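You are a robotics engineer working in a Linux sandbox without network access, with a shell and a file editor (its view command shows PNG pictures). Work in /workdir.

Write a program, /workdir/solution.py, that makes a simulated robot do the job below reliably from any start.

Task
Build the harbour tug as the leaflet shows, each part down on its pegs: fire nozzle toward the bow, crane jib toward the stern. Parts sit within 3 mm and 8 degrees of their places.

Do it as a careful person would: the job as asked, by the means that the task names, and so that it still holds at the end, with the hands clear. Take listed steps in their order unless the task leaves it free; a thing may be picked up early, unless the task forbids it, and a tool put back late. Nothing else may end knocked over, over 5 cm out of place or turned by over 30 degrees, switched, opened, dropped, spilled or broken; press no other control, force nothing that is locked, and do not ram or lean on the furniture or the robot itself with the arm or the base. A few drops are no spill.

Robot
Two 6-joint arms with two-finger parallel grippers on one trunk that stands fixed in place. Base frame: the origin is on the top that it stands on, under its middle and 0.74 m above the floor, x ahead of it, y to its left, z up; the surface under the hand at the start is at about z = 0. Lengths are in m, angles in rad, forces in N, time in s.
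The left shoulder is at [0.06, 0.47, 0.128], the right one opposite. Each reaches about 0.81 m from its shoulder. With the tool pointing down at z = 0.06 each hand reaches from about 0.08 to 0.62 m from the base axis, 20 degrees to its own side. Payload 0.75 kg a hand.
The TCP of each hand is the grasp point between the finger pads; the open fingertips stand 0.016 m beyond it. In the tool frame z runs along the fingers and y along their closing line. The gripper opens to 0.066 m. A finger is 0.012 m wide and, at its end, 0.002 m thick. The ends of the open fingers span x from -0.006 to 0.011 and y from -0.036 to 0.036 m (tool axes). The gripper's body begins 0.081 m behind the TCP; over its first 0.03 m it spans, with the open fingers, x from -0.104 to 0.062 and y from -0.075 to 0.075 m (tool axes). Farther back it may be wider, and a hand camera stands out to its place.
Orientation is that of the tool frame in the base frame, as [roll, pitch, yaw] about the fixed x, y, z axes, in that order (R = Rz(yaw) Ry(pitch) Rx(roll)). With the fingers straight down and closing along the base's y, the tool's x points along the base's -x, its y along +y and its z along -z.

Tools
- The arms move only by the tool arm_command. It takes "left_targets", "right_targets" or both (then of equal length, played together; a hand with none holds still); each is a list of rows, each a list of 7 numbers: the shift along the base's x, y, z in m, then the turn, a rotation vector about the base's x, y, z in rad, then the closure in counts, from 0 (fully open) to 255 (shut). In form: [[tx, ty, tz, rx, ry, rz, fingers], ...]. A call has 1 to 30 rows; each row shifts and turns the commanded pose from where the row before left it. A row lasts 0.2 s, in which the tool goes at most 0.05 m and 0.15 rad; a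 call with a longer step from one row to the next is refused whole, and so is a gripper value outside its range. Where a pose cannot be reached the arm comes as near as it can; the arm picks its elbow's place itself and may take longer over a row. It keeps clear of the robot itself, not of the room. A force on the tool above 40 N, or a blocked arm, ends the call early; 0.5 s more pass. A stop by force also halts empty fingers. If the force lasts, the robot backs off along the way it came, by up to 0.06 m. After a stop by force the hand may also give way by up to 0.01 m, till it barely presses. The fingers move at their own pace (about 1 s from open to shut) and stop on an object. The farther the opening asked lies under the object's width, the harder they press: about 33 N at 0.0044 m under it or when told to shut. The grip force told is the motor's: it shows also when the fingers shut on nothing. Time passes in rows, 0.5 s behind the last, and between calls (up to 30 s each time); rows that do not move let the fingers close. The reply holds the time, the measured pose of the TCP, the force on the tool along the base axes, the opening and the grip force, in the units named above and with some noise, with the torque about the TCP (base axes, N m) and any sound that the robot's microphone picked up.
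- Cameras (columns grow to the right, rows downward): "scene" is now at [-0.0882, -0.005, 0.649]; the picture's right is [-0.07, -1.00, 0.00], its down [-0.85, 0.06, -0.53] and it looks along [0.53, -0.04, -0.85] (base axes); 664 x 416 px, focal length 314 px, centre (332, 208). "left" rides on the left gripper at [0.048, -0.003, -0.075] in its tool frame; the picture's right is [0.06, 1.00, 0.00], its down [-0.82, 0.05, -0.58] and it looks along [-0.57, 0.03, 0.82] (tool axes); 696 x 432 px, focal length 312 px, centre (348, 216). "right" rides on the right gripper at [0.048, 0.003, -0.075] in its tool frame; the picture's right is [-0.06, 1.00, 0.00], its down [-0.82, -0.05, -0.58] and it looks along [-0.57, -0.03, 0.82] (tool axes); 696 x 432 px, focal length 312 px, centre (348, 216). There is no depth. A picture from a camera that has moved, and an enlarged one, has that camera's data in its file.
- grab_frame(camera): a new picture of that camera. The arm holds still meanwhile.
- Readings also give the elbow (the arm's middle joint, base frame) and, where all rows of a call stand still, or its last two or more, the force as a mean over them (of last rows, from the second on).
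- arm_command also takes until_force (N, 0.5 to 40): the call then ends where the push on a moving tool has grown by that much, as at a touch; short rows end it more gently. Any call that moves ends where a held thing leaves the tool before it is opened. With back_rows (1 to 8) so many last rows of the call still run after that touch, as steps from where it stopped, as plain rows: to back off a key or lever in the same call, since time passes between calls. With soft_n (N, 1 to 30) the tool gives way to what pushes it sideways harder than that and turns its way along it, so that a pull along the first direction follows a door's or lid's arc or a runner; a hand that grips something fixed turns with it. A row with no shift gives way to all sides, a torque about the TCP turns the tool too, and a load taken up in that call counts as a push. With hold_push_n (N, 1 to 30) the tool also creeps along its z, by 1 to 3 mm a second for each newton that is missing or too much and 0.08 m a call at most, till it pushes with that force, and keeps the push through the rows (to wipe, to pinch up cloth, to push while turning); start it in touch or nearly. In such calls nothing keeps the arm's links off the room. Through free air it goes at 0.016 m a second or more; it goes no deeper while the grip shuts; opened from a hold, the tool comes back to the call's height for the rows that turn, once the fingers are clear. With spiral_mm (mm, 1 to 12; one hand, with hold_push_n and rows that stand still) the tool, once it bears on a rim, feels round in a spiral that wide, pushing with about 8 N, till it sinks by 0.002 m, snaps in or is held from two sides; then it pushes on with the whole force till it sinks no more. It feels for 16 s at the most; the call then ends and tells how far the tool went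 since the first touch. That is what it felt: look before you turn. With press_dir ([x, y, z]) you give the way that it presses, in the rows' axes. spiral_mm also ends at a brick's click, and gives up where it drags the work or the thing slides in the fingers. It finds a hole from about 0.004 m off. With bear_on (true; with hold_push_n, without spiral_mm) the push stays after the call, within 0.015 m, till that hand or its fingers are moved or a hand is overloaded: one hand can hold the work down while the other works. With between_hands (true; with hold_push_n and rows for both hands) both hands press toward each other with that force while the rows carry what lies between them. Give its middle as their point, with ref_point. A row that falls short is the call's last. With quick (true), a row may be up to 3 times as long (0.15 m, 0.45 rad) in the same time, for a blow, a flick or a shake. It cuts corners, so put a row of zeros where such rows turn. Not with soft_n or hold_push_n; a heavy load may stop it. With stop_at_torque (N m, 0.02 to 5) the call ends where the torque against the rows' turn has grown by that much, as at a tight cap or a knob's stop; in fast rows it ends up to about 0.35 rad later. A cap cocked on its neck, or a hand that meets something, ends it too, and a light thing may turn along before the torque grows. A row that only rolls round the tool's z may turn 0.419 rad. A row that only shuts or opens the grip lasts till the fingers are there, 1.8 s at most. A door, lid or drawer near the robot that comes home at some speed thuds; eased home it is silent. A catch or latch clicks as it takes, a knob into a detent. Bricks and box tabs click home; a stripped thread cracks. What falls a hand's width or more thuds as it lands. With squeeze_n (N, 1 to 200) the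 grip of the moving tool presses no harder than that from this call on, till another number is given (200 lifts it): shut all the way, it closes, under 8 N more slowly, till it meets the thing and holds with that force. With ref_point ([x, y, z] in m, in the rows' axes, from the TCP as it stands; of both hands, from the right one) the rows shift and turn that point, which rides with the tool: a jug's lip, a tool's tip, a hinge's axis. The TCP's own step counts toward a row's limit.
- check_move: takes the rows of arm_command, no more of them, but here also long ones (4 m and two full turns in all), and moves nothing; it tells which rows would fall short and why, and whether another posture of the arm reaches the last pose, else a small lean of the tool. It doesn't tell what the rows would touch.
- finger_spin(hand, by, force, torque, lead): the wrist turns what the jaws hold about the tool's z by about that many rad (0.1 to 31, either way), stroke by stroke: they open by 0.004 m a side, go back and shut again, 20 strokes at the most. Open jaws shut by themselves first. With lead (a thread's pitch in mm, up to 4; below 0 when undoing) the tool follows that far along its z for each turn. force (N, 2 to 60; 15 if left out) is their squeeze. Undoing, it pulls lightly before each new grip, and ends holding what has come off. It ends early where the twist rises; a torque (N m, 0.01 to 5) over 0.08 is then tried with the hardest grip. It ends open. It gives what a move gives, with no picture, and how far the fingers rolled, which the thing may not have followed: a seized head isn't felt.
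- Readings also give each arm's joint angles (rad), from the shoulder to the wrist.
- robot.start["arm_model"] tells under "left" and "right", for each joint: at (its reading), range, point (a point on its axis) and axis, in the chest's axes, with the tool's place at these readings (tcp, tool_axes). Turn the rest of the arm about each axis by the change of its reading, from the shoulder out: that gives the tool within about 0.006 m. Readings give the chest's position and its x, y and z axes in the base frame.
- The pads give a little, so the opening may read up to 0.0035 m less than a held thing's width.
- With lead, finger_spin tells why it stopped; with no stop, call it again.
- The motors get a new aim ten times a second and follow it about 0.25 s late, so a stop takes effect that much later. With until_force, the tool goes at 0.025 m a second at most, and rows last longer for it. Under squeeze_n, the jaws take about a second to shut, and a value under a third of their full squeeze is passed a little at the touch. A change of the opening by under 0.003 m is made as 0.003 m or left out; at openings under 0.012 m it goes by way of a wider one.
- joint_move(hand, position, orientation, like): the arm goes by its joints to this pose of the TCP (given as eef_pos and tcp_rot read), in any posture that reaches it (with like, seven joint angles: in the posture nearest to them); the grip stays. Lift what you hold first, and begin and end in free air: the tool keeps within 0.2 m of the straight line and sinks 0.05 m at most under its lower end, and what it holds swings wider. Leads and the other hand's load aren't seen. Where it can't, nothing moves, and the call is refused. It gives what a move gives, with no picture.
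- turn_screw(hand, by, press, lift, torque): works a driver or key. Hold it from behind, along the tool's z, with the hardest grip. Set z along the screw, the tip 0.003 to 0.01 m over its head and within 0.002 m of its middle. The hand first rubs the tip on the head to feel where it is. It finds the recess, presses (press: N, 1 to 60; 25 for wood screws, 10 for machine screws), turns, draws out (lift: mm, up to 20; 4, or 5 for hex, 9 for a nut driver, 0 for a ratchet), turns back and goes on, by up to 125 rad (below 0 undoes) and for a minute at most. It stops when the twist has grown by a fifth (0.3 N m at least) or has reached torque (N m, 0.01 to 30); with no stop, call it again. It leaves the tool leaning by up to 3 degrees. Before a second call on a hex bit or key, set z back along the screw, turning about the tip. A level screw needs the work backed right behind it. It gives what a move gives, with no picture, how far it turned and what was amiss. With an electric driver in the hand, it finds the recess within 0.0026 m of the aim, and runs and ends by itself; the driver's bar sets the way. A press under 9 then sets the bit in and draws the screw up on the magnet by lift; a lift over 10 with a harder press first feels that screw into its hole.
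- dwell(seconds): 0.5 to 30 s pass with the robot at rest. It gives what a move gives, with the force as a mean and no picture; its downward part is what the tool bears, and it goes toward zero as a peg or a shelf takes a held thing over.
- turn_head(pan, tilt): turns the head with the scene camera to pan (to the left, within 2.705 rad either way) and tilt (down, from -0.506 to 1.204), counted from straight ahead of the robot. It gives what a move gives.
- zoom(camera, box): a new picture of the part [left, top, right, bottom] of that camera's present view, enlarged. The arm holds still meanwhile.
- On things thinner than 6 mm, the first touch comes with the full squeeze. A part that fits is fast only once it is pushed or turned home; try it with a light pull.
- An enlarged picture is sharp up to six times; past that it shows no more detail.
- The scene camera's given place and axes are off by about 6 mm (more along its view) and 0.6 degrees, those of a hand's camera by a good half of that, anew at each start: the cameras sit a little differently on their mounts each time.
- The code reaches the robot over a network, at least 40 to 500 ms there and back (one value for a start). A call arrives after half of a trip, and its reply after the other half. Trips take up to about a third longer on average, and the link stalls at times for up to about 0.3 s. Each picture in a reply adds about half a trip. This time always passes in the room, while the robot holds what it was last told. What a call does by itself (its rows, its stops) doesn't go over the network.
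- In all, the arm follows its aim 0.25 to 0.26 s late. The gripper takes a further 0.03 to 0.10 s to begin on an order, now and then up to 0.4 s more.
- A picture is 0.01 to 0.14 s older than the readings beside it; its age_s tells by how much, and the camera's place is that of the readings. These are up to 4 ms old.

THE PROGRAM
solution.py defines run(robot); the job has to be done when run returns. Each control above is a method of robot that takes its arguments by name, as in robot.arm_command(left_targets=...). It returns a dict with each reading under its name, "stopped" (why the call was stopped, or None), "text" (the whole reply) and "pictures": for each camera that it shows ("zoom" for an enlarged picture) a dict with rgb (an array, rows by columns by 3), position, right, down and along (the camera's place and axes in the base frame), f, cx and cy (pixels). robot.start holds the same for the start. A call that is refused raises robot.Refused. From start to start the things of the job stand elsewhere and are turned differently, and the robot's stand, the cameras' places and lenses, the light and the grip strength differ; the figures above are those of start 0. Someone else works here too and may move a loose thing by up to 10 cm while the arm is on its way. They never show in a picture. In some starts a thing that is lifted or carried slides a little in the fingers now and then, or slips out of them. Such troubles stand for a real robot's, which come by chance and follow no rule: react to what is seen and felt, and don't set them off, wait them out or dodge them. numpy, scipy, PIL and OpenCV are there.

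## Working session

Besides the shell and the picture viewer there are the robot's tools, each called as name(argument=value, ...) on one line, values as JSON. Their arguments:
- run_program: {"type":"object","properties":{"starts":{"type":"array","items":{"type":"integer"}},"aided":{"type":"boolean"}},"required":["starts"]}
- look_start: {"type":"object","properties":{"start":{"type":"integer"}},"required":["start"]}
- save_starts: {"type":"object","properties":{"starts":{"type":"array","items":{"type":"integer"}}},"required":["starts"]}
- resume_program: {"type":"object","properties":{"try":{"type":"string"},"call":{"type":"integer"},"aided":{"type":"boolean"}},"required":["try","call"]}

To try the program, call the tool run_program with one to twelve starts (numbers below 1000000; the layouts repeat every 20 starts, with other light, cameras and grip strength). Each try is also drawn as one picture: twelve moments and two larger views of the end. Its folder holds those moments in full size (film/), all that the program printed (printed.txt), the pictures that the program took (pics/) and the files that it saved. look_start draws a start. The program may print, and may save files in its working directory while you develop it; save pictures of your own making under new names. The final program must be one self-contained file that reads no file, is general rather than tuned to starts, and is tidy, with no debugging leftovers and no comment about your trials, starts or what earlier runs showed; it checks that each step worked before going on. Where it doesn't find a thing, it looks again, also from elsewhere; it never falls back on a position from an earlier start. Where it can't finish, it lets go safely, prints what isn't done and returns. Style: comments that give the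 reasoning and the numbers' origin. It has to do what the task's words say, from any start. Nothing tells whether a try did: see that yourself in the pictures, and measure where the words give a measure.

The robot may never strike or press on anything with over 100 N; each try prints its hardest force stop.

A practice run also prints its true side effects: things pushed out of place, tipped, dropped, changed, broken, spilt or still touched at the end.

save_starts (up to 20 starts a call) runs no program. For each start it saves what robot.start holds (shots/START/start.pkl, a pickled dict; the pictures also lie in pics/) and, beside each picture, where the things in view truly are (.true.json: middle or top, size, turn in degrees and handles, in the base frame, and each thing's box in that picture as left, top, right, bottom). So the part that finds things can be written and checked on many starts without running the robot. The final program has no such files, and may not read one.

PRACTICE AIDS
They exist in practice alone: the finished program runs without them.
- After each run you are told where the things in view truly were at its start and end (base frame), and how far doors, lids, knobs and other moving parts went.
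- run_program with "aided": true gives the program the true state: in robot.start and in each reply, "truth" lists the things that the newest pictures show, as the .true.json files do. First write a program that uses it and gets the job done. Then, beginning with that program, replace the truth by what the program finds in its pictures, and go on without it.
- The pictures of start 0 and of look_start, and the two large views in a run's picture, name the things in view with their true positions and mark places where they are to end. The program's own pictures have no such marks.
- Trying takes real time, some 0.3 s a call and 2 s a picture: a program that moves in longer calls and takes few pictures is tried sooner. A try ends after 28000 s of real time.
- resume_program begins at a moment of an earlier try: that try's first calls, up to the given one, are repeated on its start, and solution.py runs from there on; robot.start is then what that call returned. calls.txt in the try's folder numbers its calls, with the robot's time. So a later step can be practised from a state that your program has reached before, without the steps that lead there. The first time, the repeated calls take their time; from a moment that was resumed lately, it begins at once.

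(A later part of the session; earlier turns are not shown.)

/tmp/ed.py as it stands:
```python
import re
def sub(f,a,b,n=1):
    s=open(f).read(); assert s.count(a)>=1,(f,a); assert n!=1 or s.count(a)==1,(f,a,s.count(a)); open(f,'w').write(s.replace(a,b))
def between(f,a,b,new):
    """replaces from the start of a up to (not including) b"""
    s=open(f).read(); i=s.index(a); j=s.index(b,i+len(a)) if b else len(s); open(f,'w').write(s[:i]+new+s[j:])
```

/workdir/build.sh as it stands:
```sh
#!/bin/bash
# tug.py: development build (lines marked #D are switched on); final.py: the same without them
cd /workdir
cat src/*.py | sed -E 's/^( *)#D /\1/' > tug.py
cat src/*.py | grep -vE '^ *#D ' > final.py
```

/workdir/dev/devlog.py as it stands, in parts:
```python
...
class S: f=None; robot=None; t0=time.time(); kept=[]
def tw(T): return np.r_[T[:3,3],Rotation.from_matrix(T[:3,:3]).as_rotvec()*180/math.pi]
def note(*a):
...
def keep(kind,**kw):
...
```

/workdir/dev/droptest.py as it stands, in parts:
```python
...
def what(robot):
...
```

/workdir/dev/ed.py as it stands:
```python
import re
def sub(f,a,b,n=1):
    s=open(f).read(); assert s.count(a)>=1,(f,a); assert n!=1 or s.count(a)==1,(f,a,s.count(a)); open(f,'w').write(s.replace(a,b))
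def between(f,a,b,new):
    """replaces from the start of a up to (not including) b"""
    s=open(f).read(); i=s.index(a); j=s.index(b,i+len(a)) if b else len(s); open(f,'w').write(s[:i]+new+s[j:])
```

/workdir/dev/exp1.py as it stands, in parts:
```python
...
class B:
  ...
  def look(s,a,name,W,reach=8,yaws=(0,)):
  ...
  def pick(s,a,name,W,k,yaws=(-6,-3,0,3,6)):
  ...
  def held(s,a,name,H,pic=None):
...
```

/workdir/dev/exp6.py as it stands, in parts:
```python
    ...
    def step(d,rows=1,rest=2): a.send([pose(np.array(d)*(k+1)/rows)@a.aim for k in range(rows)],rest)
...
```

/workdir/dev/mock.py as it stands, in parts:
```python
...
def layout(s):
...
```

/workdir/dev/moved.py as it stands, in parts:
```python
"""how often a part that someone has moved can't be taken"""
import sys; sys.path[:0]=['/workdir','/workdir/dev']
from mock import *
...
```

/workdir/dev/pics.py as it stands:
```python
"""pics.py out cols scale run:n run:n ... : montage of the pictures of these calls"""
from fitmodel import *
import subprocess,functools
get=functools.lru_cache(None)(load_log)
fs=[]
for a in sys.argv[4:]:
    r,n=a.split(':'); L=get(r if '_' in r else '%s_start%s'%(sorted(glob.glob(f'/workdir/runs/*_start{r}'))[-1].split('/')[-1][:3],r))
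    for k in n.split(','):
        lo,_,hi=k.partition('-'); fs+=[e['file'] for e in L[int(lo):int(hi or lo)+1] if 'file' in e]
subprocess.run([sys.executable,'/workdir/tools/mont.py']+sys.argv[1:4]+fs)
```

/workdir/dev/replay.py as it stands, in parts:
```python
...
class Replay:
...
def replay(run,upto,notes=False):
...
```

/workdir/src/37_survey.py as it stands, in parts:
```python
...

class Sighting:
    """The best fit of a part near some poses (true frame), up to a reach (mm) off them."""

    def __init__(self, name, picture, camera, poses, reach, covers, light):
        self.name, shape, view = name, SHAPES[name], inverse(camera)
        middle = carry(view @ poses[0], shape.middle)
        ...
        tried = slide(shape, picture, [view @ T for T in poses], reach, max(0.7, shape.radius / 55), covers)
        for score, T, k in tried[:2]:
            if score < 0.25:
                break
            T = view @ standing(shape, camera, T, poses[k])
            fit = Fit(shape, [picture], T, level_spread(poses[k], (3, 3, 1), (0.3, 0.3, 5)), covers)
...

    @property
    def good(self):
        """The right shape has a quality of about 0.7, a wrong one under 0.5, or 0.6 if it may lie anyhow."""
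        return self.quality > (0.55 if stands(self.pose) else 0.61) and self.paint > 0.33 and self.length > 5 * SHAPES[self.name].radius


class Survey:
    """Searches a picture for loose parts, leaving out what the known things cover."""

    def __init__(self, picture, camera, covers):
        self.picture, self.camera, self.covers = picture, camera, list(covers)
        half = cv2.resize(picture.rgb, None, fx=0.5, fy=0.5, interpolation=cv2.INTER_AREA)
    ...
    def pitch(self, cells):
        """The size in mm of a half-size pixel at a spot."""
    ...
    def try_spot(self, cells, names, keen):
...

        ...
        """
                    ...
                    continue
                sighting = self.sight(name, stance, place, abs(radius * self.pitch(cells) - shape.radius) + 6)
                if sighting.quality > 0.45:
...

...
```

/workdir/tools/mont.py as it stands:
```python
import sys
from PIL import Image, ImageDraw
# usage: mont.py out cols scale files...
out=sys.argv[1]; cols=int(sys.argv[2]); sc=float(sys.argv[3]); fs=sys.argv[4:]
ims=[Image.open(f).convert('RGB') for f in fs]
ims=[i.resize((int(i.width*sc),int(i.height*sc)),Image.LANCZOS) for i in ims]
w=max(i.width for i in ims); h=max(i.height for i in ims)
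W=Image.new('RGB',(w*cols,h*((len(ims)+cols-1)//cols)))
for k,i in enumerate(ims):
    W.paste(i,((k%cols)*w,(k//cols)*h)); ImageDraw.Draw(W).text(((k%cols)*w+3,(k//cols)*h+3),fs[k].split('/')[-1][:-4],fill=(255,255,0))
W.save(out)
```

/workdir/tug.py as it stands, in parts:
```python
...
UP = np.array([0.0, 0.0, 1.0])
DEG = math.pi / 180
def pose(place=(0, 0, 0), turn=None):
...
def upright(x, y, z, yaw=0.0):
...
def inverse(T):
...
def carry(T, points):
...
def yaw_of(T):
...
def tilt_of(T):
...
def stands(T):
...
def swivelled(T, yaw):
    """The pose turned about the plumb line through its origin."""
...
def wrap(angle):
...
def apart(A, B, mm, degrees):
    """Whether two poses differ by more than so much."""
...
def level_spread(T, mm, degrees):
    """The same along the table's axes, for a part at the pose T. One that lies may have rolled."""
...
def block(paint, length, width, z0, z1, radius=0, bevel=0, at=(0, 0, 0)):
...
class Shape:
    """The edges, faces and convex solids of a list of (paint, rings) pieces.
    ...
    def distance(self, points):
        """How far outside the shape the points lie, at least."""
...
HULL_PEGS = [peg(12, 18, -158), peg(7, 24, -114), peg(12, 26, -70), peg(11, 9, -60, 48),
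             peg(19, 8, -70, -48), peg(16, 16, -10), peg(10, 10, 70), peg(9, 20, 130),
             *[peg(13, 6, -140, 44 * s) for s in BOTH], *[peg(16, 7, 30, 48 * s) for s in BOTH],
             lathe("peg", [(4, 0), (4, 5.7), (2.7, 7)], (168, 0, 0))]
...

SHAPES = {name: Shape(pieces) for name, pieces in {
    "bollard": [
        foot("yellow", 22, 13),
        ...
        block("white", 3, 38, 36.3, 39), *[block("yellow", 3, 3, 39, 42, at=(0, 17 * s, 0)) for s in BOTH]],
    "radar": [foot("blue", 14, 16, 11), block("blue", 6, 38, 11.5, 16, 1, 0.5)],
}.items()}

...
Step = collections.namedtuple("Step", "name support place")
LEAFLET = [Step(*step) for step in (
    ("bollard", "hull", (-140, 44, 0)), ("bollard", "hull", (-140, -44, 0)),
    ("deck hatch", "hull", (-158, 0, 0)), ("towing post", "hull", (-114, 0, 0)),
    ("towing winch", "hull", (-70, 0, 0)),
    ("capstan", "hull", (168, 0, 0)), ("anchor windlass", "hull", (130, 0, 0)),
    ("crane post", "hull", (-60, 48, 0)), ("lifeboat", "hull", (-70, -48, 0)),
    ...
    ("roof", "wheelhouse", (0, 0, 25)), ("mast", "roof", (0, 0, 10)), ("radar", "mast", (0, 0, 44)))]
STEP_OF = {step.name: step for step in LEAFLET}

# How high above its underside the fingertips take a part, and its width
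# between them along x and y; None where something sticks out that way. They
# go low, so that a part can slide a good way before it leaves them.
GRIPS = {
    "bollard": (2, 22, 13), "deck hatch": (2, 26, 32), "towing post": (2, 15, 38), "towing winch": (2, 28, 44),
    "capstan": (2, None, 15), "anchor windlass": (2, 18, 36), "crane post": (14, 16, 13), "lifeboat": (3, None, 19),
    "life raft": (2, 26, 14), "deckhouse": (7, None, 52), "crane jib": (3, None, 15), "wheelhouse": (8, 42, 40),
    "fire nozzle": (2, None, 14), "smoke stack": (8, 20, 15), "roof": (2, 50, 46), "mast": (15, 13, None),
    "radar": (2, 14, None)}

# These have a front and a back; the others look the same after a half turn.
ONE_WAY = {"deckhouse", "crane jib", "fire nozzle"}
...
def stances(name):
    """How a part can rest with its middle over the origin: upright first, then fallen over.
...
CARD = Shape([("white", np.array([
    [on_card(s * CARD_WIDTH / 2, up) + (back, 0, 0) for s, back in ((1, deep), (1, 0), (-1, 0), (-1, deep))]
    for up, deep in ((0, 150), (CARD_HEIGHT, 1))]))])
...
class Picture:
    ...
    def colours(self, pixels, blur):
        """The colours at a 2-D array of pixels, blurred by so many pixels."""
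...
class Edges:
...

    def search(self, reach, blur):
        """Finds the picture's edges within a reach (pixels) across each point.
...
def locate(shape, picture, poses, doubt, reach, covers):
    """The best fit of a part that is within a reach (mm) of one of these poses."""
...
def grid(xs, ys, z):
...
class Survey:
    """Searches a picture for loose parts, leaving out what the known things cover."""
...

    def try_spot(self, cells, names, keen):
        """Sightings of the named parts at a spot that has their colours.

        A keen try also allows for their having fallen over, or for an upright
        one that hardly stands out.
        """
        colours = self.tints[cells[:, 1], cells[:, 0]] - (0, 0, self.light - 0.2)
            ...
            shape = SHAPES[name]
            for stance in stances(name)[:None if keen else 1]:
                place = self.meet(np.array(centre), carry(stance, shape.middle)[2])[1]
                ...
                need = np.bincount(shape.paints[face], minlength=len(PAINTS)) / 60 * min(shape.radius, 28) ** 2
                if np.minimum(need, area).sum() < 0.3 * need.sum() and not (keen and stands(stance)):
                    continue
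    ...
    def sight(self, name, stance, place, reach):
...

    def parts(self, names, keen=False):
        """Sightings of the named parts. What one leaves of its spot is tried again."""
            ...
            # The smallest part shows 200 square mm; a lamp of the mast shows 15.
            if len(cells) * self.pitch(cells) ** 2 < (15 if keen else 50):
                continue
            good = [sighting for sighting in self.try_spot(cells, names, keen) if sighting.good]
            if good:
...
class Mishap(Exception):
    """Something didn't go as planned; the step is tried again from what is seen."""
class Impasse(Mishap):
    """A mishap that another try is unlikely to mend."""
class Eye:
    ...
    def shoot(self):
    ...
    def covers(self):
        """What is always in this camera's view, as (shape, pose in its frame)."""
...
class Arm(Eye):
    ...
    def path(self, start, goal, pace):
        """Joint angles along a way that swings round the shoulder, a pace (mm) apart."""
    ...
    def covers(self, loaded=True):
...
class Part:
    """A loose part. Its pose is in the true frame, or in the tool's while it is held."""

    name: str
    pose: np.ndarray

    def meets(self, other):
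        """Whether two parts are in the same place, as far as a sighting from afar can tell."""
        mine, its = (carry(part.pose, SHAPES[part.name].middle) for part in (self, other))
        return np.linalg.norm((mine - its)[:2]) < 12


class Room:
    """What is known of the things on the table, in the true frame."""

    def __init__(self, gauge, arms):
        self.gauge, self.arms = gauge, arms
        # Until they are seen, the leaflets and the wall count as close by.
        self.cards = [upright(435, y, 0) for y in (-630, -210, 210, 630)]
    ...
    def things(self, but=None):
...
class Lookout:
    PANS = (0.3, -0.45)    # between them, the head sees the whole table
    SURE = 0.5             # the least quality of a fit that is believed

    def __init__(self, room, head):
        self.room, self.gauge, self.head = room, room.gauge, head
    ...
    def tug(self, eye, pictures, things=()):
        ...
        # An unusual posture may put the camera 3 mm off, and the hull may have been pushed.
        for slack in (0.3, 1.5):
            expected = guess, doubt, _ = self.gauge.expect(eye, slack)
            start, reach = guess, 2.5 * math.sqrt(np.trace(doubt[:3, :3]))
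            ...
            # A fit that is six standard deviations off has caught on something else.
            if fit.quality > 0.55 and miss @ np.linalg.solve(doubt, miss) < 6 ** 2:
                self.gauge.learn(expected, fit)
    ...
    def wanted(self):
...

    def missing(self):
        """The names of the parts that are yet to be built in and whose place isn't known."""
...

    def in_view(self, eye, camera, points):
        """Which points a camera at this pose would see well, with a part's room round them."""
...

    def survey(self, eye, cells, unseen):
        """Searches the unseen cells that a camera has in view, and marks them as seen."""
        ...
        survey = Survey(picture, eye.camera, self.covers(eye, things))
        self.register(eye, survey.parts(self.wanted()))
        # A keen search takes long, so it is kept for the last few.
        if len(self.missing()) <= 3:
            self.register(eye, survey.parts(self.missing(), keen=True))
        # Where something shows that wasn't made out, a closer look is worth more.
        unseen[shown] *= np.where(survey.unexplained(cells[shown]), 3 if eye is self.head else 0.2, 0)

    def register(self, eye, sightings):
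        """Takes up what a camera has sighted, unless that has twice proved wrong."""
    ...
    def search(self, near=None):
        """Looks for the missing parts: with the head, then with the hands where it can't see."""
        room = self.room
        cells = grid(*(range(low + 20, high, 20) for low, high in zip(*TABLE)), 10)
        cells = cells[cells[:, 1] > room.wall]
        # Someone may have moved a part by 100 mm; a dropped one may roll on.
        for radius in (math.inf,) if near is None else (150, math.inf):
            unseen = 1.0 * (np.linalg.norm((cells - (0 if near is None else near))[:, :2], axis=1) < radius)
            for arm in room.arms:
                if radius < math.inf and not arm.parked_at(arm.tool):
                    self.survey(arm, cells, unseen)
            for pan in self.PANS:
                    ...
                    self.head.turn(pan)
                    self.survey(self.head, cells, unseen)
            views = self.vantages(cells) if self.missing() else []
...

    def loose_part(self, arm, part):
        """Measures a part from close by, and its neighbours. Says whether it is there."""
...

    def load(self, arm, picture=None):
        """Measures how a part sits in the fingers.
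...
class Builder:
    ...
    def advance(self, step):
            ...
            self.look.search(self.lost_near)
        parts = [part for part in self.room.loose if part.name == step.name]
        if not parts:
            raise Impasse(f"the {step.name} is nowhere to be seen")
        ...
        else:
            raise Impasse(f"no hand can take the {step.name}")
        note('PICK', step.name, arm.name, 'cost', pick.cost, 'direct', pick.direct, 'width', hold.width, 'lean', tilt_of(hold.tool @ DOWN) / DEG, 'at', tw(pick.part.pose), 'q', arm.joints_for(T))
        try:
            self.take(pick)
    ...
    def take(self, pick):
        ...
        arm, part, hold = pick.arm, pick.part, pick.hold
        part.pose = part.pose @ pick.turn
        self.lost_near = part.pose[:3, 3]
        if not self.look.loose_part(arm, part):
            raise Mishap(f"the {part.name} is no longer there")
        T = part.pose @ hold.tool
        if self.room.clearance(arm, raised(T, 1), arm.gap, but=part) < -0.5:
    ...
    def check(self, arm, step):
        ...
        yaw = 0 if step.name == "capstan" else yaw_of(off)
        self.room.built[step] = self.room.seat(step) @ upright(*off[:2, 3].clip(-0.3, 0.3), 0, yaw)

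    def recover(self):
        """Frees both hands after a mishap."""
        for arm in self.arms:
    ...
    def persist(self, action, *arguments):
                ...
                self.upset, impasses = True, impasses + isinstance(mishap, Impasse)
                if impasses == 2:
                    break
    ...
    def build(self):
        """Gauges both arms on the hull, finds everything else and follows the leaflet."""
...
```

```bash
cd /workdir; cp -r src old023_src; cat > /tmp/e1.py <<'E'
import sys; sys.path[:0]=['/workdir/dev']
from ed import *
f='src/25_kit.py'
sub(f,'SHAPES = {name: Shape(pieces) for name, pieces in {\n    "bollard": [','PIECES = {\n    "bollard": [')
sub(f,'block("blue", 6, 38, 11.5, 16, 1, 0.5)],\n}.items()}','block("blue", 6, 38, 11.5, 16, 1, 0.5)]}')
sub(f,'''STEP_OF = {step.name: step for step in LEAFLET}
''','''STEP_OF = {step.name: step for step in LEAFLET}


def sockets(step):
    """The mouths under a part, which tell one that has fallen over: each is 0.25 mm round a peg."""
    paint, rings = PIECES[step.name][0]
    pegs = [peg[0] - step.place for kind, peg in PIECES.get(step.support, HULL_PEGS) if kind == "peg"]
    return [(paint, np.array([peg + 0.25 * np.sign(peg - peg.mean(0)) * (1, 1, 0) + z * UP for z in (-0.05, 1)]))
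            for peg in pegs if np.all((np.abs(peg) < rings[0].max(0))[:, :2])]


SHAPES = {name: Shape(PIECES[name] + sockets(step)) for name, step in STEP_OF.items()}
''')
f='src/37_survey.py'
sub(f,'''    def try_spot(self, cells, names, keen):
        """Sightings of the named parts at a spot that has their colours.

        A keen try also allows for their having fallen over, or for an upright
        one that hardly stands out.
        """''','''    def try_spot(self, cells, names, faint, fallen):
        """Sightings of the named parts at a spot that has their colours.

        It may allow for an upright one that hardly stands out, and for one that has fallen over.
        """''')
sub(f,'stances(name)[:None if keen else 1]','stances(name)[:None if fallen else 1]')
sub(f,'not (keen and stands(stance))','not (faint and stands(stance))')
sub(f,'def parts(self, names, keen=False):','def parts(self, names, faint=False, fallen=False):')
sub(f,'(15 if keen else 50)','(15 if faint else 50)')
sub(f,'self.try_spot(cells, names, keen)','self.try_spot(cells, names, faint, fallen)')
f='src/50_room.py'
sub(f,'''    """A loose part. Its pose is in the true frame, or in the tool's while it is held."""

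    name: str
    pose: np.ndarray

    def meets(self, other):
        """Whether two parts are in the same place, as far as a sighting from afar can tell."""
        mine, its = (carry(part.pose, SHAPES[part.name].middle) for part in (self, other))
        return np.linalg.norm((mine - its)[:2]) < 12
''','''    """A loose part. Its pose is in the true frame, or in the tool's while it is held.

    `quality` is that of its best sighting; with 0 it only counts as an obstacle.
    """

    name: str
    pose: np.ndarray
    quality: float = 1

    @property
    def middle(self):
        return carry(self.pose, SHAPES[self.name].middle)

    def meets(self, other):
        """Whether two parts are in the same place, as far as a sighting from afar can tell."""
        return np.linalg.norm((self.middle - other.middle)[:2]) < 12
''')
f='src/60_look.py'
sub(f,'''    SURE = 0.5             # the least quality of a fit that is believed
''','''    SURE = 0.5             # the least quality of a fit that is believed
    PLAIN = 0.68           # and of one that leaves no doubt which side of a part is up
''')
sub(f,'''        for slack in (0.3, 1.5):
''','''        # In dim light even the right fit is poor; it counts once a wide search finds no better.
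        for slack, least in ((0.3, 0.55), (1.5, 0.47)):
''')
sub(f,'if fit.quality > 0.55 and miss','if fit.quality > least and miss')
between(f,'    def missing(self):','    def in_view(','''    def candidates(self, name):
        """The loose parts of a name that were seen best, no more than are yet to be built in."""
        parts = [part for part in self.room.loose if part.name == name and part.quality]
        return sorted(parts, key=by_quality, reverse=True)[:self.wanted()[name]]

    def missing(self):
        """The names of the parts that are yet to be built in and whose place isn't known."""
        return [name for name, count in self.wanted().items() if len(self.candidates(name)) < count]

    def distrust(self, part):
        """Has a part looked for anew; what has twice proved wrong is passed over."""
        part.quality = 0
        self.phantoms.append(part)

''')
sub(f,'def survey(self, eye, cells, unseen):','def survey(self, eye, cells, unseen, fallen):')
sub(f,'''        self.register(eye, survey.parts(self.wanted()))
        # A keen search takes long, so it is kept for the last few.
        if len(self.missing()) <= 3:
            self.register(eye, survey.parts(self.missing(), keen=True))
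''','''        self.register(survey.parts(self.wanted()))
        # A keener search takes long, so it is kept for the last few.
        if len(self.missing()) <= 3:
            self.register(survey.parts(self.missing(), faint=True, fallen=fallen))
''')
between(f,'    def register(self, eye, sightings):','    def search(','''    def register(self, sightings):
        """Takes up what a camera has sighted. Of two parts in one place, the better seen is kept."""
        #D note('survey', [(s.name, s.pose[:2, 3].round().tolist(), round(tilt_of(s.pose) / DEG), round(float(s.quality), 2)) for s in sightings])
        for sighting in sightings:
            part = Part(sighting.name, sighting.pose, sighting.quality)
            rivals = [other for other in self.room.loose if other.meets(part)]
            printed = any(CARD.distance(carry(inverse(card), [part.middle]))[0] < 0 for card in self.room.cards)
            disproved = sum(other.name == part.name and other.meets(part) for other in self.phantoms) >= 2
            outdone = any(other.name != part.name and other.quality > part.quality for other in rivals)
            if not (printed or disproved or outdone):
                part.quality = max(other.quality for other in [part, *rivals])
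                self.room.loose = [other for other in self.room.loose if other not in rivals] + [part]

''')
sub(f,'''        """Looks for the missing parts: with the head, then with the hands where it can't see."""
        room = self.room
''','''        """Looks for the missing parts: with the head, then with the hands where it can't see.

        One that was lost `near` a place may have fallen over. The others are
        taken to stand, as things of other jobs may look like a part's side.
        """
        room, fallen = self.room, near is not None
''')
sub(f,'self.survey(arm, cells, unseen)','self.survey(arm, cells, unseen, fallen)',2)
sub(f,'self.survey(self.head, cells, unseen)','self.survey(self.head, cells, unseen, fallen)')
between(f,'    def loose_part(self, arm, part):','    def load(','''    def measure(self, arm, picture, part, T):
        """The fit of a loose part that is expected at a pose (true frame)."""
        poses = [inverse(arm.camera) @ swivelled(T, yaw * DEG) for yaw in (0, -3, 3, -6, 6)]
        return locate(SHAPES[part.name], picture, poses, level_spread(T, (8, 8, 2.5), (0.8, 0.8, 10)), 12,
                      self.covers(arm, self.room.things(part)))

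    def loose_part(self, arm, part):
        """Measures a part from close by, and its neighbours. Says whether it is there."""
        wide = arm.shoot()
        round_part = SHAPES[part.name].corners[:, None] + grid((-12, 12), (-12, 12), 0)
        zoom = arm.zoom(carry(part.pose, round_part.reshape(-1, 3)), 1)
        fit = self.measure(arm, zoom, part, part.pose)
        #D note('   part', part.name, 'q', fit.quality, tw(inverse(part.pose) @ arm.camera @ fit.T), 'z', (arm.camera @ fit.T)[2, 3])
        if fit.quality < self.PLAIN or not stands(part.pose):
            survey = Survey(wide, arm.camera, self.covers(arm, self.room.things(part)))
            for stance in stances(part.name):
                sighting = survey.sight(part.name, stance, part.middle[:2], 20)
                other = self.measure(arm, zoom, part, sighting.pose) if sighting.good else fit
                #D note('    stance', round(tilt_of(stance) / DEG), sighting.quality, sighting.paint, sighting.good, other.quality, tw(sighting.pose))
                if other.quality > max(fit.quality, self.SURE) + 0.04:
                    fit = other
        if fit.quality < self.SURE:
            self.room.loose.remove(part)
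            self.distrust(part)
            return False
        part.pose = arm.camera @ fit.T
        for other in self.room.loose:
            if other is not part and np.linalg.norm(other.middle - part.middle) < 130:
                fit = self.measure(arm, wide, other, other.pose)
                #D note('    other', other.name, 'q', fit.quality, tw(inverse(other.pose) @ arm.camera @ fit.T))
                if fit.quality > self.SURE:
                    other.pose = arm.camera @ fit.T
        return True

''')
f='src/70_build.py'
sub(f,'''        parts = [part for part in self.room.loose if part.name == step.name]
''','''        parts = self.look.candidates(step.name)
''')
sub(f,'''        else:
            raise Impasse(f"no hand can take the {step.name}")
''','''        else:
            self.lost_near = parts[0].middle
            for part in parts:
                self.look.distrust(part)
            raise Impasse(f"no hand can take the {step.name}")
''')
sub(f,'''        part.pose = part.pose @ pick.turn
        self.lost_near = part.pose[:3, 3]
        if not self.look.loose_part(arm, part):
            raise Mishap(f"the {part.name} is no longer there")
''','''        part.pose = planned = part.pose @ pick.turn
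        self.lost_near = part.middle
        if not self.look.loose_part(arm, part):
            raise Mishap(f"the {part.name} is no longer there")
        if apart(planned, part.pose, 20, 20):
            raise Mishap(f"the {part.name} doesn't lie as it seemed to")
''')
sub(f,'''upright(*off[:2, 3].clip(-0.3, 0.3), 0, yaw)
''','''upright(*off[:2, 3].clip(-0.3, 0.3), 0, yaw)
        # Once the last of its kind is built in, any further sighting of it was wrong.
        self.room.loose = [other for other in self.room.loose if other.name in self.look.wanted()]
''')
sub(f,'if impasses == 2:','if impasses == 3:')
E
./py /tmp/e1.py && ./build.sh && cat > /tmp/t.py <<'E'
import sys; sys.path[:0]=['/workdir','/workdir/dev']
from tug import *
for n,s in STEP_OF.items(): print(n,[np.ptp(r[0],axis=0)[:2].round(1).tolist()+r[0].mean(0).round(1)[:2].tolist() for _,r in sockets(s)],[round(tilt_of(T)/DEG) for T in stances(n)])
E
./py /tmp/t.py
```

```text
bollard [[13.5, 6.5, 0.0, 0.0]] [0, 104, 180, 90, 104, 104]
deck hatch [[12.5, 18.5, 0.0, 0.0]] [0, 180, 90, 90]
towing post [[7.5, 24.5, 0.0, 0.0]] [0, 100, 180, 90, 131]
towing winch [[12.5, 26.5, 0.0, 0.0]] [0, 102, 157, 180, 93]
capstan [[8.3, 8.3, 0.0, 0.0]] [0, 90, 180]
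anchor windlass [[9.5, 20.5, 0.0, 0.0]] [0, 99, 180, 95]
crane post [[11.5, 9.5, 0.0, 0.0]] [0, 93, 94, 96, 96, 180]
lifeboat [[19.5, 8.5, 0.0, 0.0]] [0, 85, 132, 180, 66]
life raft [[16.5, 7.5, 0.0, 0.0]] [0, 94, 158, 180, 90, 124, 124]
deckhouse [[16.5, 16.5, -40.0, 0.0], [10.5, 10.5, 40.0, 0.0]] [0, 180, 90, 90, 90, 90]
crane jib [[10.5, 7.5, 0.0, 0.0]] [0, 90, 90, 171, 121, 121, 152, 152, 43, 43, 90, 106]
wheelhouse [[22.5, 12.5, 0.0, 0.0]] [0, 180, 153, 149, 90, 90]
fire nozzle [[8.5, 6.5, 0.0, 0.0]] [0, 111, 90, 111, 90, 115, 126, 90, 126, 124, 124, 67, 77, 90, 90, 161]
smoke stack [[10.5, 6.5, 0.0, 0.0]] [0, 90, 90, 90, 90, 180]
roof [[20.5, 14.5, 0.0, 0.0]] [0, 180, 161, 161, 90, 90]
mast [[10.5, 7.5, 0.0, 0.0]] [0, 95, 75, 150, 180]
radar [[6.5, 9.5, 0.0, 0.0]] [0, 128, 180, 90, 46, 57, 57]
```

```bash
cd /workdir; cat > dev/dumplooks.py <<'E'
"""replays runs with the code they used and saves the state at each close look"""
import sys,types,pickle,glob,os; sys.path[:0]=['/workdir','/workdir/dev']
import numpy as np, cv2; cv2.setNumThreads(1)
import replay
run=sys.argv[1]
tug=types.ModuleType('tug'); sys.modules['tug']=tug; exec(open(f'/workdir/runs/{run}/tug_used.txt').read(),tug.__dict__)
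r=replay.Replay(run,notes=False); out=[]
old=tug.Lookout.loose_part
def hook(self,arm,part):
    room=self.room
    d=dict(n=r.n,side=arm.name,joints=arm.joints.copy(),mount=arm.mount.copy(),gap=arm.gap,state=self.gauge.state.copy(),cards=room.cards,wall=room.wall,
           loose=[(p.name,p.pose.copy()) for p in room.loose],k=room.loose.index(part),built=[(tuple(s),T) for s,T in room.built.items()])
    d['ok']=old(self,arm,part); d['after']=part.pose.copy(); out.append(d); return d['ok']
tug.Lookout.loose_part=hook
try:
    if run.startswith('022'):
        import droptest; droptest.what(r)
    else: tug.run(r)
except replay.End as e: print('ended',e)
os.makedirs('/workdir/looks',exist_ok=True); pickle.dump(out,open(f'/workdir/looks/{run}.pkl','wb')); print(run,len(out),r.n,len(r.L))
E
(for r in 023_start77 023_start84 022_start43 023_start87 022_start41; do ./py dev/dumplooks.py $r 2>&1 | tail -1; done > /tmp/d1.txt &) ; (for r in 023_start91 022_start56 023_start93 022_start50 021_start69; do ./py dev/dumplooks.py $r 2>&1 | tail -1; done > /tmp/d2.txt &); cat > dev/relook.py <<'E'
"""runs the present close look on saved states: relook.py run [calls]"""
import sys,pickle,time; sys.path[:0]=['/workdir','/workdir/dev']
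import replay, devlog, io
from tug import *
run=sys.argv[1]; only=[int(a) for a in sys.argv[2:] if a!='-v']
r=replay.Replay(run,notes=False)
for d in pickle.load(open(f'/workdir/looks/{run}.pkl','rb')):
    if only and d['n']+2 not in only: continue
    r.n=0; b=Builder(r); r.n=d['n']; b.gauge.state[:]=d['state']; arm=next(a for a in b.arms if a.name==d['side']); arm.joints,arm.mount,arm.gap=d['joints'],d['mount'],d['gap']
    b.room.cards,b.room.wall=d['cards'],d['wall']; b.room.loose=[Part(*p) for p in d['loose']]; b.room.built={Step(*s):T for s,T in d['built']}
    part=b.room.loose[d['k']]; before=part.pose; devlog.S.f=f=io.StringIO(); t=time.process_time()
    ok=b.look.loose_part(arm,part); L=[l for l in f.getvalue().split('\n') if 'other' not in l]
    changed=ok!=d['ok'] or ok and apart(part.pose,d['after'],2,3)
    if len(L)>2 or changed:
        qs=[l.split() for l in L[1:-1]]
        print(run,L[0][:34],'tilt %.0f'%(tilt_of(before)/DEG),'|',' '.join('%s:%s/%s%s'%(q[2],q[3],q[4],'>'+q[6] if q[5]=='True' else '') for q in qs),'| %.1fs'%(time.process_time()-t),'CHANGED ok %s tilt %.0f'%(ok,tilt_of(part.pose)/DEG) if changed else '',flush=True)
E
sleep 500; cat /tmp/d1.txt /tmp/d2.txt
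```

```text
023_start77 30 1150 1151
023_start91 11 383 384
```

```bash
cd /workdir; ./py dev/relook.py 023_start77; ./py dev/relook.py 023_start91
```

```text
023_start77  319    part towing winch q 0.66 [ tilt 0 | 0:0.70/0.67>0.66 102:0.39/0.50 157:0.41/0.14 180:0.39/0.08 93:0.47/0.04 | 2.3s 
023_start77  358    part capstan q 0.67 [-1.54 tilt 0 | 0:0.63/0.83>0.68 90:0/0 180:0.39/0.83 | 0.7s 
023_start77  796    part roof q 0.57 [ 0.98 -1 tilt 90 | 0:0.33/0.03 180:0.30/0.15 161:0.29/0.06 161:0.39/0.06 90:0.46/0.27 90:0.78/0.20 | 2.8s 
023_start77  806    part roof q 0.56 [-0.09 -5 tilt 90 | 0:0.31/0.02 180:0.20/0.07 161:0.20/0.06 161:0.28/0.04 90:0.59/0.12 90:0.59/0.21 | 2.7s 
023_start77  816    part roof q 0.51 [ 0.04 -7 tilt 90 | 0:0.32/0.02 180:0.20/0.07 161:0.22/0.05 161:0.27/0.04 90:0.52/0.18 90:0.54/0.20 | 2.7s 
023_start77  826    part roof q 0.54 [-0.06 -6 tilt 91 | 0:0.26/0.02 180:0.16/0.06 161:0.23/0.04 161:0.31/0.03 90:0.43/0.10 90:0.57/0.19 | 2.7s 
023_start77  836    part roof q 0.56 [-0.31 -4 tilt 91 | 0:0.30/0.01 180:0.18/0.06 161:0.27/0.04 161:0.29/0.06 90:0.50/0.18 90:0.59/0.21 | 2.5s 
023_start77  862    part roof q 0.50 [-2.78 -1 tilt 0 | 0:0.45/0.56 180:0.83/0.52>0.84 161:0.83/0.52>0.84 161:0.83/0.52>0.84 90:0.28/0.44 90:0.37/0.51 | 2.8s CHANGED ok True tilt 180
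023_start77  947    part roof q 0.63 [-0.46 -3 tilt 0 | 0:0.62/0.51>0.63 180:0.83/0.48>0.84 161:0.83/0.48>0.84 161:0.83/0.48>0.84 90:0.16/0.44 90:0.14/0.42 | 2.8s CHANGED ok True tilt 180
023_start77 1032    part roof q 0.63 [-1.66 -0 tilt 0 | 0:0.64/0.42>0.64 180:0.83/0.37>0.84 161:0.83/0.37>0.84 161:0.83/0.37>0.84 90:0.20/0.44 90:0.36/0.48 | 2.8s CHANGED ok True tilt 180
023_start77 1114    part roof q 0.36 [-0.16 -0 tilt 0 | 0:0.42/0.57 180:0.81/0.54>0.83 161:0.81/0.54>0.83 161:0.81/0.54>0.83 90:0.32/0.59 90:0.21/0.00 | 2.9s CHANGED ok True tilt 161
023_start77 1143    part roof q 0.40 [-1.09 -1 tilt 157 | 0:0.28/0.35 180:0.41/0.41 161:0.83/0.40>0.84 161:0.58/0.40 90:0.24/0.21 90:0.25/0.24 | 2.8s CHANGED ok True tilt 161
023_start91  189    part deck hatch q 0.52 [ 6 tilt 171 | 0:0.34/0.10 180:0.57/0.27 90:0.41/0.19 90:0.38/0.14 | 1.3s 
023_start91  201    part deck hatch q 0.60 [ 1 tilt 171 | 0:0.41/0.23 180:0.55/0.25 90:0.24/0.17 90:0.35/0.12 | 1.3s 
023_start91  215    part deck hatch q 0.58 [ 8 tilt 165 | 0:0.38/0.06 180:0.42/0.04 90:0.31/0.02 90:0.36/0.11 | 1.3s 
023_start91  290    part deck hatch q 0.52 [ 2 tilt 171 | 0:0.38/0.27 180:0.53/0.28 90:0.28/0.17 90:0.34/0.14 | 1.3s CHANGED ok True tilt 179
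023_start91  304    part deck hatch q 0.46 [ - tilt 175 | 0:0/0 180:0.61/0.35 90:0.10/0.22 90:0.05/0.16 | 1.1s CHANGED ok False tilt 175
023_start91  318    part deck hatch q 0.19 [   tilt 158 | 0:0.37/0.16 180:0.53/0.32 90:0.09/0.01 90:0.11/0.01 | 1.1s 
023_start91  342    part deck hatch q 0.40 [ 0 tilt 172 | 0:0.23/0.13 180:0.28/0.08 90:0.33/0.21 90:0.33/0.18 | 1.1s 
023_start91  353    part deck hatch q 0.25 [   tilt 89 | 0:0.30/0.50 180:0.36/0.44 90:0.62/0.58>0.66 90:0.61/0.56 | 1.2s CHANGED ok True tilt 90
023_start91  377    part deck hatch q 0.52 [ 2 tilt 172 | 0:0.39/0.27 180:0.54/0.28 90:0.53/0.20 90:0.40/0.15 | 1.1s 
```

```bash
cd /workdir; cat > /tmp/e2.py <<'E'
import sys; sys.path[:0]=['/workdir/dev']
from ed import *
f='src/37_survey.py'
between(f,'                sighting = self.sight(name, stance, place, abs(','    def parts(','''                yield self.sight(name, stance, place, abs(radius * self.pitch(cells) - shape.radius) + 6)

    def sight(self, name, stance, place, reach):
        """The best sighting of a part that rests so, at any yaw and within a reach (mm) of a place."""
        shape, tries = SHAPES[name], []
        whole = math.pi if stands(stance) and name not in ONE_WAY else 2 * math.pi
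        # A long part also fits fairly well beside its place, so a fair fit is tried again from there.
        for reach in (reach, 0.7 * shape.radius):
            poses = [upright(*place, 0, yaw) @ stance for yaw in np.arange(0, whole, 2.5 / shape.radius)]
            tries.append(Sighting(name, self.picture, self.camera, poses, reach, self.covers, self.light))
            place = carry(tries[0].pose, shape.middle)[:2]
            if tries[0].quality < 0.45:
                break
        return max(tries, key=by_quality)

''')
f='src/60_look.py'
sub(f,'if sighting.good else fit','if sighting.quality > self.SURE else fit')
sub(f,'sighting.paint, sighting.good,','sighting.paint, sighting.quality > self.SURE,')
E
./py /tmp/e2.py && ./build.sh && ./py dev/relook.py 023_start77;  cat /tmp/d1.txt /tmp/d2.txt
```

```text
023_start77  319    part towing winch q 0.66 [ tilt 0 | 0:0.70/0.67>0.66 102:0.39/0.50 157:0.41/0.14 180:0.39/0.08 93:0.48/0.04 | 2.9s 
023_start77  358    part capstan q 0.67 [-1.54 tilt 0 | 0:0.63/0.83>0.68 90:0/0 180:0.39/0.83 | 0.9s 
023_start77  796    part roof q 0.57 [ 0.98 -1 tilt 90 | 0:0.33/0.03 180:0.30/0.15 161:0.29/0.06 161:0.39/0.06 90:0.47/0.27 90:0.78/0.20>0.83 | 3.8s CHANGED ok True tilt 90
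023_start77  806    part roof q 0.56 [-0.09 -5 tilt 90 | 0:0.31/0.02 180:0.20/0.07 161:0.20/0.06 161:0.28/0.04 90:0.64/0.20>0.58 90:0.59/0.21>0.56 | 3.7s 
023_start77  816    part roof q 0.51 [ 0.04 -7 tilt 90 | 0:0.32/0.02 180:0.20/0.07 161:0.22/0.05 161:0.27/0.04 90:0.52/0.18>0.58 90:0.54/0.20>0.52 | 3.7s CHANGED ok True tilt 92
023_start77  826    part roof q 0.54 [-0.06 -6 tilt 91 | 0:0.26/0.02 180:0.16/0.06 161:0.23/0.04 161:0.31/0.03 90:0.43/0.10 90:0.57/0.19>0.54 | 3.2s 
023_start77  836    part roof q 0.56 [-0.31 -4 tilt 91 | 0:0.30/0.01 180:0.18/0.06 161:0.27/0.04 161:0.29/0.06 90:0.50/0.21>0.47 90:0.59/0.21>0.59 | 3.8s 
023_start77  862    part roof q 0.50 [-2.78 -1 tilt 0 | 0:0.46/0.56 180:0.83/0.52>0.84 161:0.83/0.52>0.84 161:0.83/0.52>0.84 90:0.28/0.44 90:0.37/0.51 | 4.4s CHANGED ok True tilt 180
023_start77  947    part roof q 0.63 [-0.46 -3 tilt 0 | 0:0.62/0.52>0.63 180:0.83/0.48>0.84 161:0.83/0.48>0.84 161:0.83/0.48>0.84 90:0.16/0.44 90:0.14/0.42 | 4.3s CHANGED ok True tilt 180
023_start77 1032    part roof q 0.63 [-1.66 -0 tilt 0 | 0:0.64/0.42>0.63 180:0.83/0.37>0.84 161:0.83/0.37>0.84 161:0.83/0.37>0.84 90:0.20/0.44 90:0.36/0.48 | 4.2s CHANGED ok True tilt 180
023_start77 1114    part roof q 0.36 [-0.16 -0 tilt 0 | 0:0.42/0.57 180:0.81/0.54>0.83 161:0.81/0.54>0.83 161:0.81/0.54>0.83 90:0.32/0.59 90:0.21/0.00 | 4.2s CHANGED ok True tilt 161
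023_start77 1143    part roof q 0.40 [-1.09 -1 tilt 157 | 0:0.28/0.35 180:0.41/0.41 161:0.83/0.40>0.84 161:0.58/0.40>0.57 90:0.24/0.21 90:0.25/0.24 | 3.6s CHANGED ok True tilt 161
023_start77 30 1150 1151
023_start91 11 383 384
```

```bash
cd /workdir; ps aux | grep dumplooks | head -4; ./py dev/pics.py /tmp/a.png 4 0.6 023_start77:795,805,815,825,796,806,816,826; ./py dev/relook.py 023_start77 806 -v; grep -n "def " dev/fitmodel.py dev/sv.py tools/*.py | head -30
```

```text
agent     9283  0.0  0.0   4320  2672 ?        S    01:36   0:00 grep dumplooks
023_start77  806    part roof q 0.56 [-0.09 -5 tilt 90 | 0:0.31/0.02 180:0.20/0.07 161:0.20/0.06 161:0.28/0.04 90:0.64/0.20>0.58 90:0.59/0.21>0.56 | 3.8s 
dev/fitmodel.py:6:def loadpic(f):
dev/fitmodel.py:11:    def __init__(s,text,solid=True,env=None):
dev/fitmodel.py:16:    def shape(s,p=None,solid=None):
dev/fitmodel.py:18:    def source(s,nd=2):
dev/fitmodel.py:20:def read_models(f): return {l.split(':')[0]:l.split(':',1)[1].strip() for l in open(f) if l.strip()}
dev/fitmodel.py:21:def coarse(shape,T,pic,reach,yaws=(0,),px=0.45,covers=()):
dev/fitmodel.py:42:def bundle(M,views,sigmas=(0.8,0.6,0.4,0.3,0.2,0.15,0.1,0.1),free=True,psig=1.5,step=0.5,verbose=True,its=4):
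dev/fitmodel.py:47:        def get(env):
dev/fitmodel.py:81:def overlay(shape,T,pic,size=None,covers=(),step=None,pad=1.15):
dev/fitmodel.py:92:def sheet(ims,cols,out):
dev/fitmodel.py:96:def load_log(run):
dev/fitmodel.py:105:def tool_of(res,h): return pose(1000*np.array(res[h+'_eef_pos']),Rotation.from_euler('xyz',res[h+'_tcp_rot']).as_matrix())
dev/sv.py:4:def truth_of(L):
dev/sv.py:6:def load(st):
```

View /tmp/a.png

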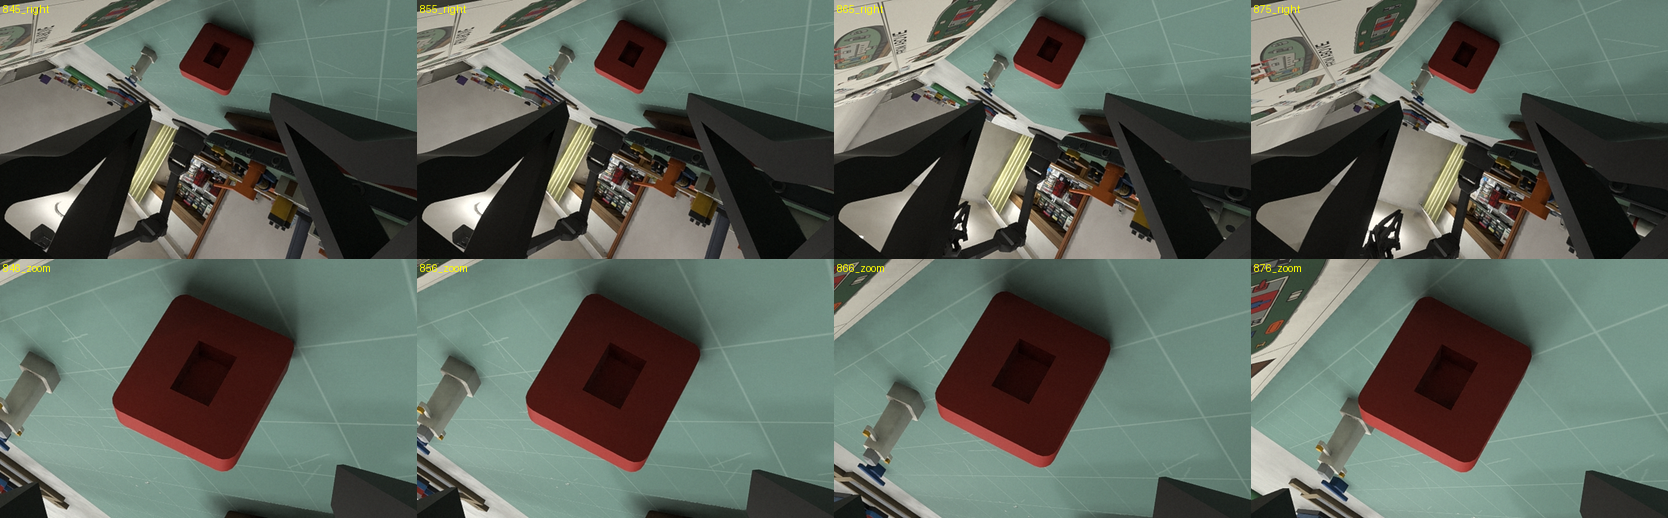

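```bash
cd /workdir; cat > /tmp/e3.py <<'E'
import sys; sys.path[:0]=['/workdir/dev']
from ed import *
f='src/37_survey.py'
sub(f,'''        for score, T, k in tried[:2]:
            if score < 0.25:
                break
''','''        for score, T, k in distinct(tried, poses, 3):
            if score < max(0.25, 0.75 * tried[0][0]):
                break
''')
sub(f,'''class Sighting:''','''def distinct(tried, poses, count):
    """The best few of a slide's results that are turned unlike each other."""
    kept = []
    for result in tried:
        if len(kept) < count and all(apart(poses[result[2]], poses[k], math.inf, 16) for _, _, k in kept):
            kept.append(result)
    return kept


class Sighting:''')
E
./py /tmp/e3.py && ./build.sh && ./py dev/relook.py 023_start77 796 806 816 826 836;  cat /tmp/d1.txt /tmp/d2.txt
```

```text
023_start77  796    part roof q 0.57 [ 0.98 -1 tilt 90 | 0:0.33/0.03 180:0.30/0.15 161:0.29/0.06 161:0.26/0.05 90:0.56/0.22>0.58 90:0.78/0.20>0.83 | 3.8s CHANGED ok True tilt 90
023_start77  806    part roof q 0.56 [-0.09 -5 tilt 90 | 0:0.31/0.02 180:0.20/0.07 161:0.19/0.06 161:0.26/0.04 90:0.64/0.20>0.59 90:0.84/0.17>0.83 | 3.9s CHANGED ok True tilt 90
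023_start77  816    part roof q 0.51 [ 0.04 -7 tilt 90 | 0:0.32/0.02 180:0.20/0.07 161:0.21/0.05 161:0.27/0.04 90:0.61/0.19>0.59 90:0.81/0.18>0.83 | 3.7s CHANGED ok True tilt 90
023_start77  826    part roof q 0.54 [-0.06 -6 tilt 91 | 0:0.26/0.02 180:0.17/0.07 161:0.20/0.05 161:0.31/0.03 90:0.62/0.17>0.59 90:0.82/0.15>0.83 | 3.9s CHANGED ok True tilt 90
023_start77  836    part roof q 0.56 [-0.31 -4 tilt 91 | 0:0.30/0.01 180:0.19/0.05 161:0.26/0.04 161:0.36/0.06 90:0.54/0.22>0.46 90:0.84/0.17>0.84 | 4.1s CHANGED ok True tilt 90
023_start77 30 1150 1151
023_start91 11 383 384
```

```bash
cd /workdir; cat > /tmp/e4.py <<'E'
import sys; sys.path[:0]=['/workdir/dev']
from ed import *
f='src/37_survey.py'
between(f,'''        """The right shape has a quality of about 0.7''','class Survey:','''        """The right shape has a quality of about 0.7, a wrong one under 0.5, or 0.6 if it may lie anyhow.

        A face in deep shade is far from its paint, so a very good fit needs less of that.
        """
        return (self.quality > (0.55 if stands(self.pose) else 0.61) and self.length > 5 * SHAPES[self.name].radius
                and self.paint > (0.33 if self.quality < 0.75 else 0.12))


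''')
f='src/60_look.py'
sub(f,'if other.quality > max(fit.quality, self.SURE) + 0.04:','if other.quality > max(fit.quality + 0.06, 0.62):')
E
./py /tmp/e4.py && ./build.sh; sleep 420; cat /tmp/d1.txt /tmp/d2.txt
```

```text
023_start77 30 1150 1151
023_start84 27 1449 1450
022_start43 28 969 970
023_start91 11 383 384
```

```bash
cd /workdir; cat /tmp/d1.txt /tmp/d2.txt; for r in 023_start84 022_start43; do ./py dev/relook.py $r; done; ls rooms; cat > dev/searchtest.py <<'E'
"""development only: stops once the kit has been looked for"""
import sys; sys.path[:0]=['/workdir','/workdir/dev']
import drive, devlog
def what(robot):
    import tug
    b=tug.Builder(robot)
    class Done(Exception): pass
    def do(step): raise Done
    b.do=do
    try: b.build()
    except Done: pass
    devlog.keep('loose',parts=[(p.name,p.pose,p.quality) for p in b.room.loose],chosen=[(p.name,p.pose,p.quality) for n in b.look.wanted() for p in b.look.candidates(n)])
    print('missing',b.look.missing(),'known',len(b.room.loose))
def run(robot): drive.run(robot,what)
E
cat > dev/searchcheck.py <<'E'
"""compares what search-only runs found with the layouts"""
import sys,glob,pickle,re; sys.path[:0]=['/workdir','/workdir/dev']
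from mock import *
for d in sorted(glob.glob(f'/workdir/runs/{sys.argv[1]}_start*')):
    s=int(d.split('start')[1]); K=pickle.load(open(d+'/kept.pkl','rb')); room=next((k for k in K if k['kind']=='room'),None)
    if room is None: print(s,'no room'); continue
    k=next((k for k in K if k['kind']=='loose'),None); parts=k['parts'] if k else [(n,T,1) for n,T in room['loose']]; truth=layout(s%20)['loose']; out=[]
    for n,T in truth:
        m=[(P,q) for nn,P,q in parts if nn==n and np.linalg.norm((P-T)[:2,3])<25]
        if not m: out.append('MISSED %s %s'%(n,T[:2,3].round()))
        elif n!='capstan':
            e=wrap(yaw_of(m[0][0])-yaw_of(T)) if n in ONE_WAY else wrap(2*(yaw_of(m[0][0])-yaw_of(T)))/2
            if abs(e)>6*DEG: out.append('yaw %s %.0f'%(n,e/DEG))
    for nn,P,q in parts:
        if not any(nn==n and np.linalg.norm((P-T)[:2,3])<25 for n,T in truth):
            out.append('%s %s %s q%.2f'%('PHANTOM' if not k or any(c[0]==nn and np.allclose(c[1],P) for c in k['chosen']) else 'spare',nn,P[:2,3].round(),q))
    print(s,'calls',room['n'],'min q %.2f'%min(q for _,_,q in parts),'cards',[T[:2,3].round().tolist() for T in room['cards']],'wall',room['wall'],'; '.join(out))
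E
./py dev/searchcheck.py 023
```

```text
023_start77 30 1150 1151
023_start84 27 1449 1450
022_start43 28 969 970
023_start87 22 847 848
023_start91 11 383 384
023_start84  251    part towing post q 0.66 [  tilt 0 | 0:0.61/0.64>0.66 100:0.48/0.54 180:0.40/0.64 90:0.34/0.70 131:0.39/0.61 | 2.9s 
023_start84  279    part towing winch q 0.67 [ tilt 0 | 0:0.65/0.60>0.67 102:0.41/0.39 157:0.52/0.08>0.48 180:0.44/0.09 93:0.38/0.23 | 3.4s 
023_start84  315    part capstan q 0.60 [-0.67 tilt 0 | 0:0.53/0.89>0.62 90:0/0 180:0.41/0.91 | 0.9s 
023_start84  596    part lifeboat q 0.62 [-2.9 tilt 0 | 0:0.58/0.80>0.62 85:0.38/0.30 132:0.35/0.24 180:0.32/0.06 66:0.31/0.47 | 2.1s 
023_start84  930    part lifeboat q 0.64 [ 3.6 tilt 0 | 0:0.58/0.76>0.64 85:0.37/0.50 132:0.51/0.28>0.49 180:0.34/0.49 66:0.29/0.06 | 2.8s 
023_start84 1233    part smoke stack q 0.68 [- tilt 0 | 0:0.61/0.65>0.68 90:0.31/0.17 90:0.31/0.09 90:0.38/0.11 90:0.34/0.23 180:0.52/0.11>0.51 | 2.9s 
023_start84 1320    part mast q 0.63 [ 0.3  -1 tilt 1 | 0:0.51/0.65>0.63 95:0/0 75:0/0 150:0/0 180:0/0 | 2.1s 
023_start84 1360    part mast q 0.62 [-0.73 -1 tilt 0 | 0:0.54/0.42>0.61 95:0/0 75:0/0 150:0/0 180:0/0 | 1.9s 
022_start43  249    part towing winch q 0.67 [ tilt 0 | 0:0.73/0.62>0.66 102:0.48/0.35 157:0.42/0.07 180:0.46/0.07 93:0.40/0.04 | 3.6s 
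022_start43  288    part capstan q 0.66 [ 0.19 tilt 0 | 0:0/0 90:0/0 180:0/0 | 0.6s CHANGED ok True tilt 0
022_start43  322    part capstan q 0.71 [ 0.2  tilt 0 |  | 0.2s CHANGED ok True tilt 0
022_start43  502    part life raft q 0.81 [ 0. tilt 96 | 0:0.44/0.48 94:0.71/0.59>0.81 158:0.58/0.47>0.56 180:0.53/0.36>0.49 90:0.39/0.29 124:0.28/0.29 124:0.37/0.38 | 3.9s 
022_start43  736    part smoke stack q 0.80 [  tilt 90 | 0:0.26/0.03 90:0.76/0.62>0.81 90:0.49/0.49 90:0.51/0.50>0.50 90:0.45/0.51 180:0.48/0.38 | 3.7s 
022_start43  812    part roof q 0.81 [-0.39  0 tilt 161 | 0:0.27/0.18 180:0.37/0.19 161:0.76/0.37>0.82 161:0.65/0.36>0.66 90:0.42/0.13 90:0.24/0.01 | 4.0s 
022_start43  852    part roof q 0.80 [ 1.32  0 tilt 90 | 0:0.32/0.05 180:0.28/0.15 161:0.23/0.04 161:0.16/0.06 90:0.71/0.27>0.81 90:0.55/0.18>0.52 | 3.9s 
0.pkl
1.pkl
10.pkl
11.pkl
12.pkl
13.pkl
14.pkl
15.pkl
16.pkl
17.pkl
18.pkl
19.pkl
2.pkl
3.pkl
4.pkl
5.pkl
6.pkl
7.pkl
8.pkl
9.pkl
76 calls 106 min q 1.00 cards [[552.0, -25.0], [544.0, 550.0], [540.0, -525.0]] wall -832.0 
77 calls 186 min q 1.00 cards [[544.0, 175.0], [548.0, -290.0], [552.0, 750.0]] wall -637.0 
78 calls 105 min q 1.00 cards [[540.0, 85.0], [536.0, -365.0], [552.0, 650.0]] wall -739.0 
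79 calls 128 min q 1.00 cards [[548.0, -20.0], [540.0, 555.0], [544.0, -490.0]] wall -832.0 MISSED deckhouse [185.  54.]; PHANTOM deckhouse [568.  20.] q1.00
82 calls 98 min q 1.00 cards [[492.0, 190.0], [496.0, -265.0], [484.0, 755.0]] wall -628.0 
84 calls 105 min q 1.00 cards [[524.0, -430.0], [552.0, 105.0], [556.0, 650.0]] wall -736.0 PHANTOM bollard [ 502. -162.] q1.00
87 calls 96 min q 1.00 cards [[492.0, -210.0], [488.0, 230.0], [488.0, 795.0]] wall -583.0 
88 calls 95 min q 1.00 cards [[496.0, 225.0], [472.0, -320.0], [500.0, 795.0]] wall -592.0 
90 calls 94 min q 1.00 cards [[548.0, 250.0], [532.0, -310.0], [540.0, 755.0]] wall -631.0 
91 calls 120 min q 1.00 cards [[528.0, 90.0], [536.0, -360.0], [544.0, 650.0]] wall -736.0 MISSED deck hatch [ 129. -601.]; PHANTOM deck hatch [234. 423.] q1.00
93 calls 109 min q 1.00 cards [[544.0, 80.0], [536.0, -365.0], [548.0, 655.0]] wall -733.0 
94 calls 99 min q 1.00 cards [[532.0, 190.0], [516.0, -255.0], [540.0, 750.0]] wall -634.0 yaw roof 8
```

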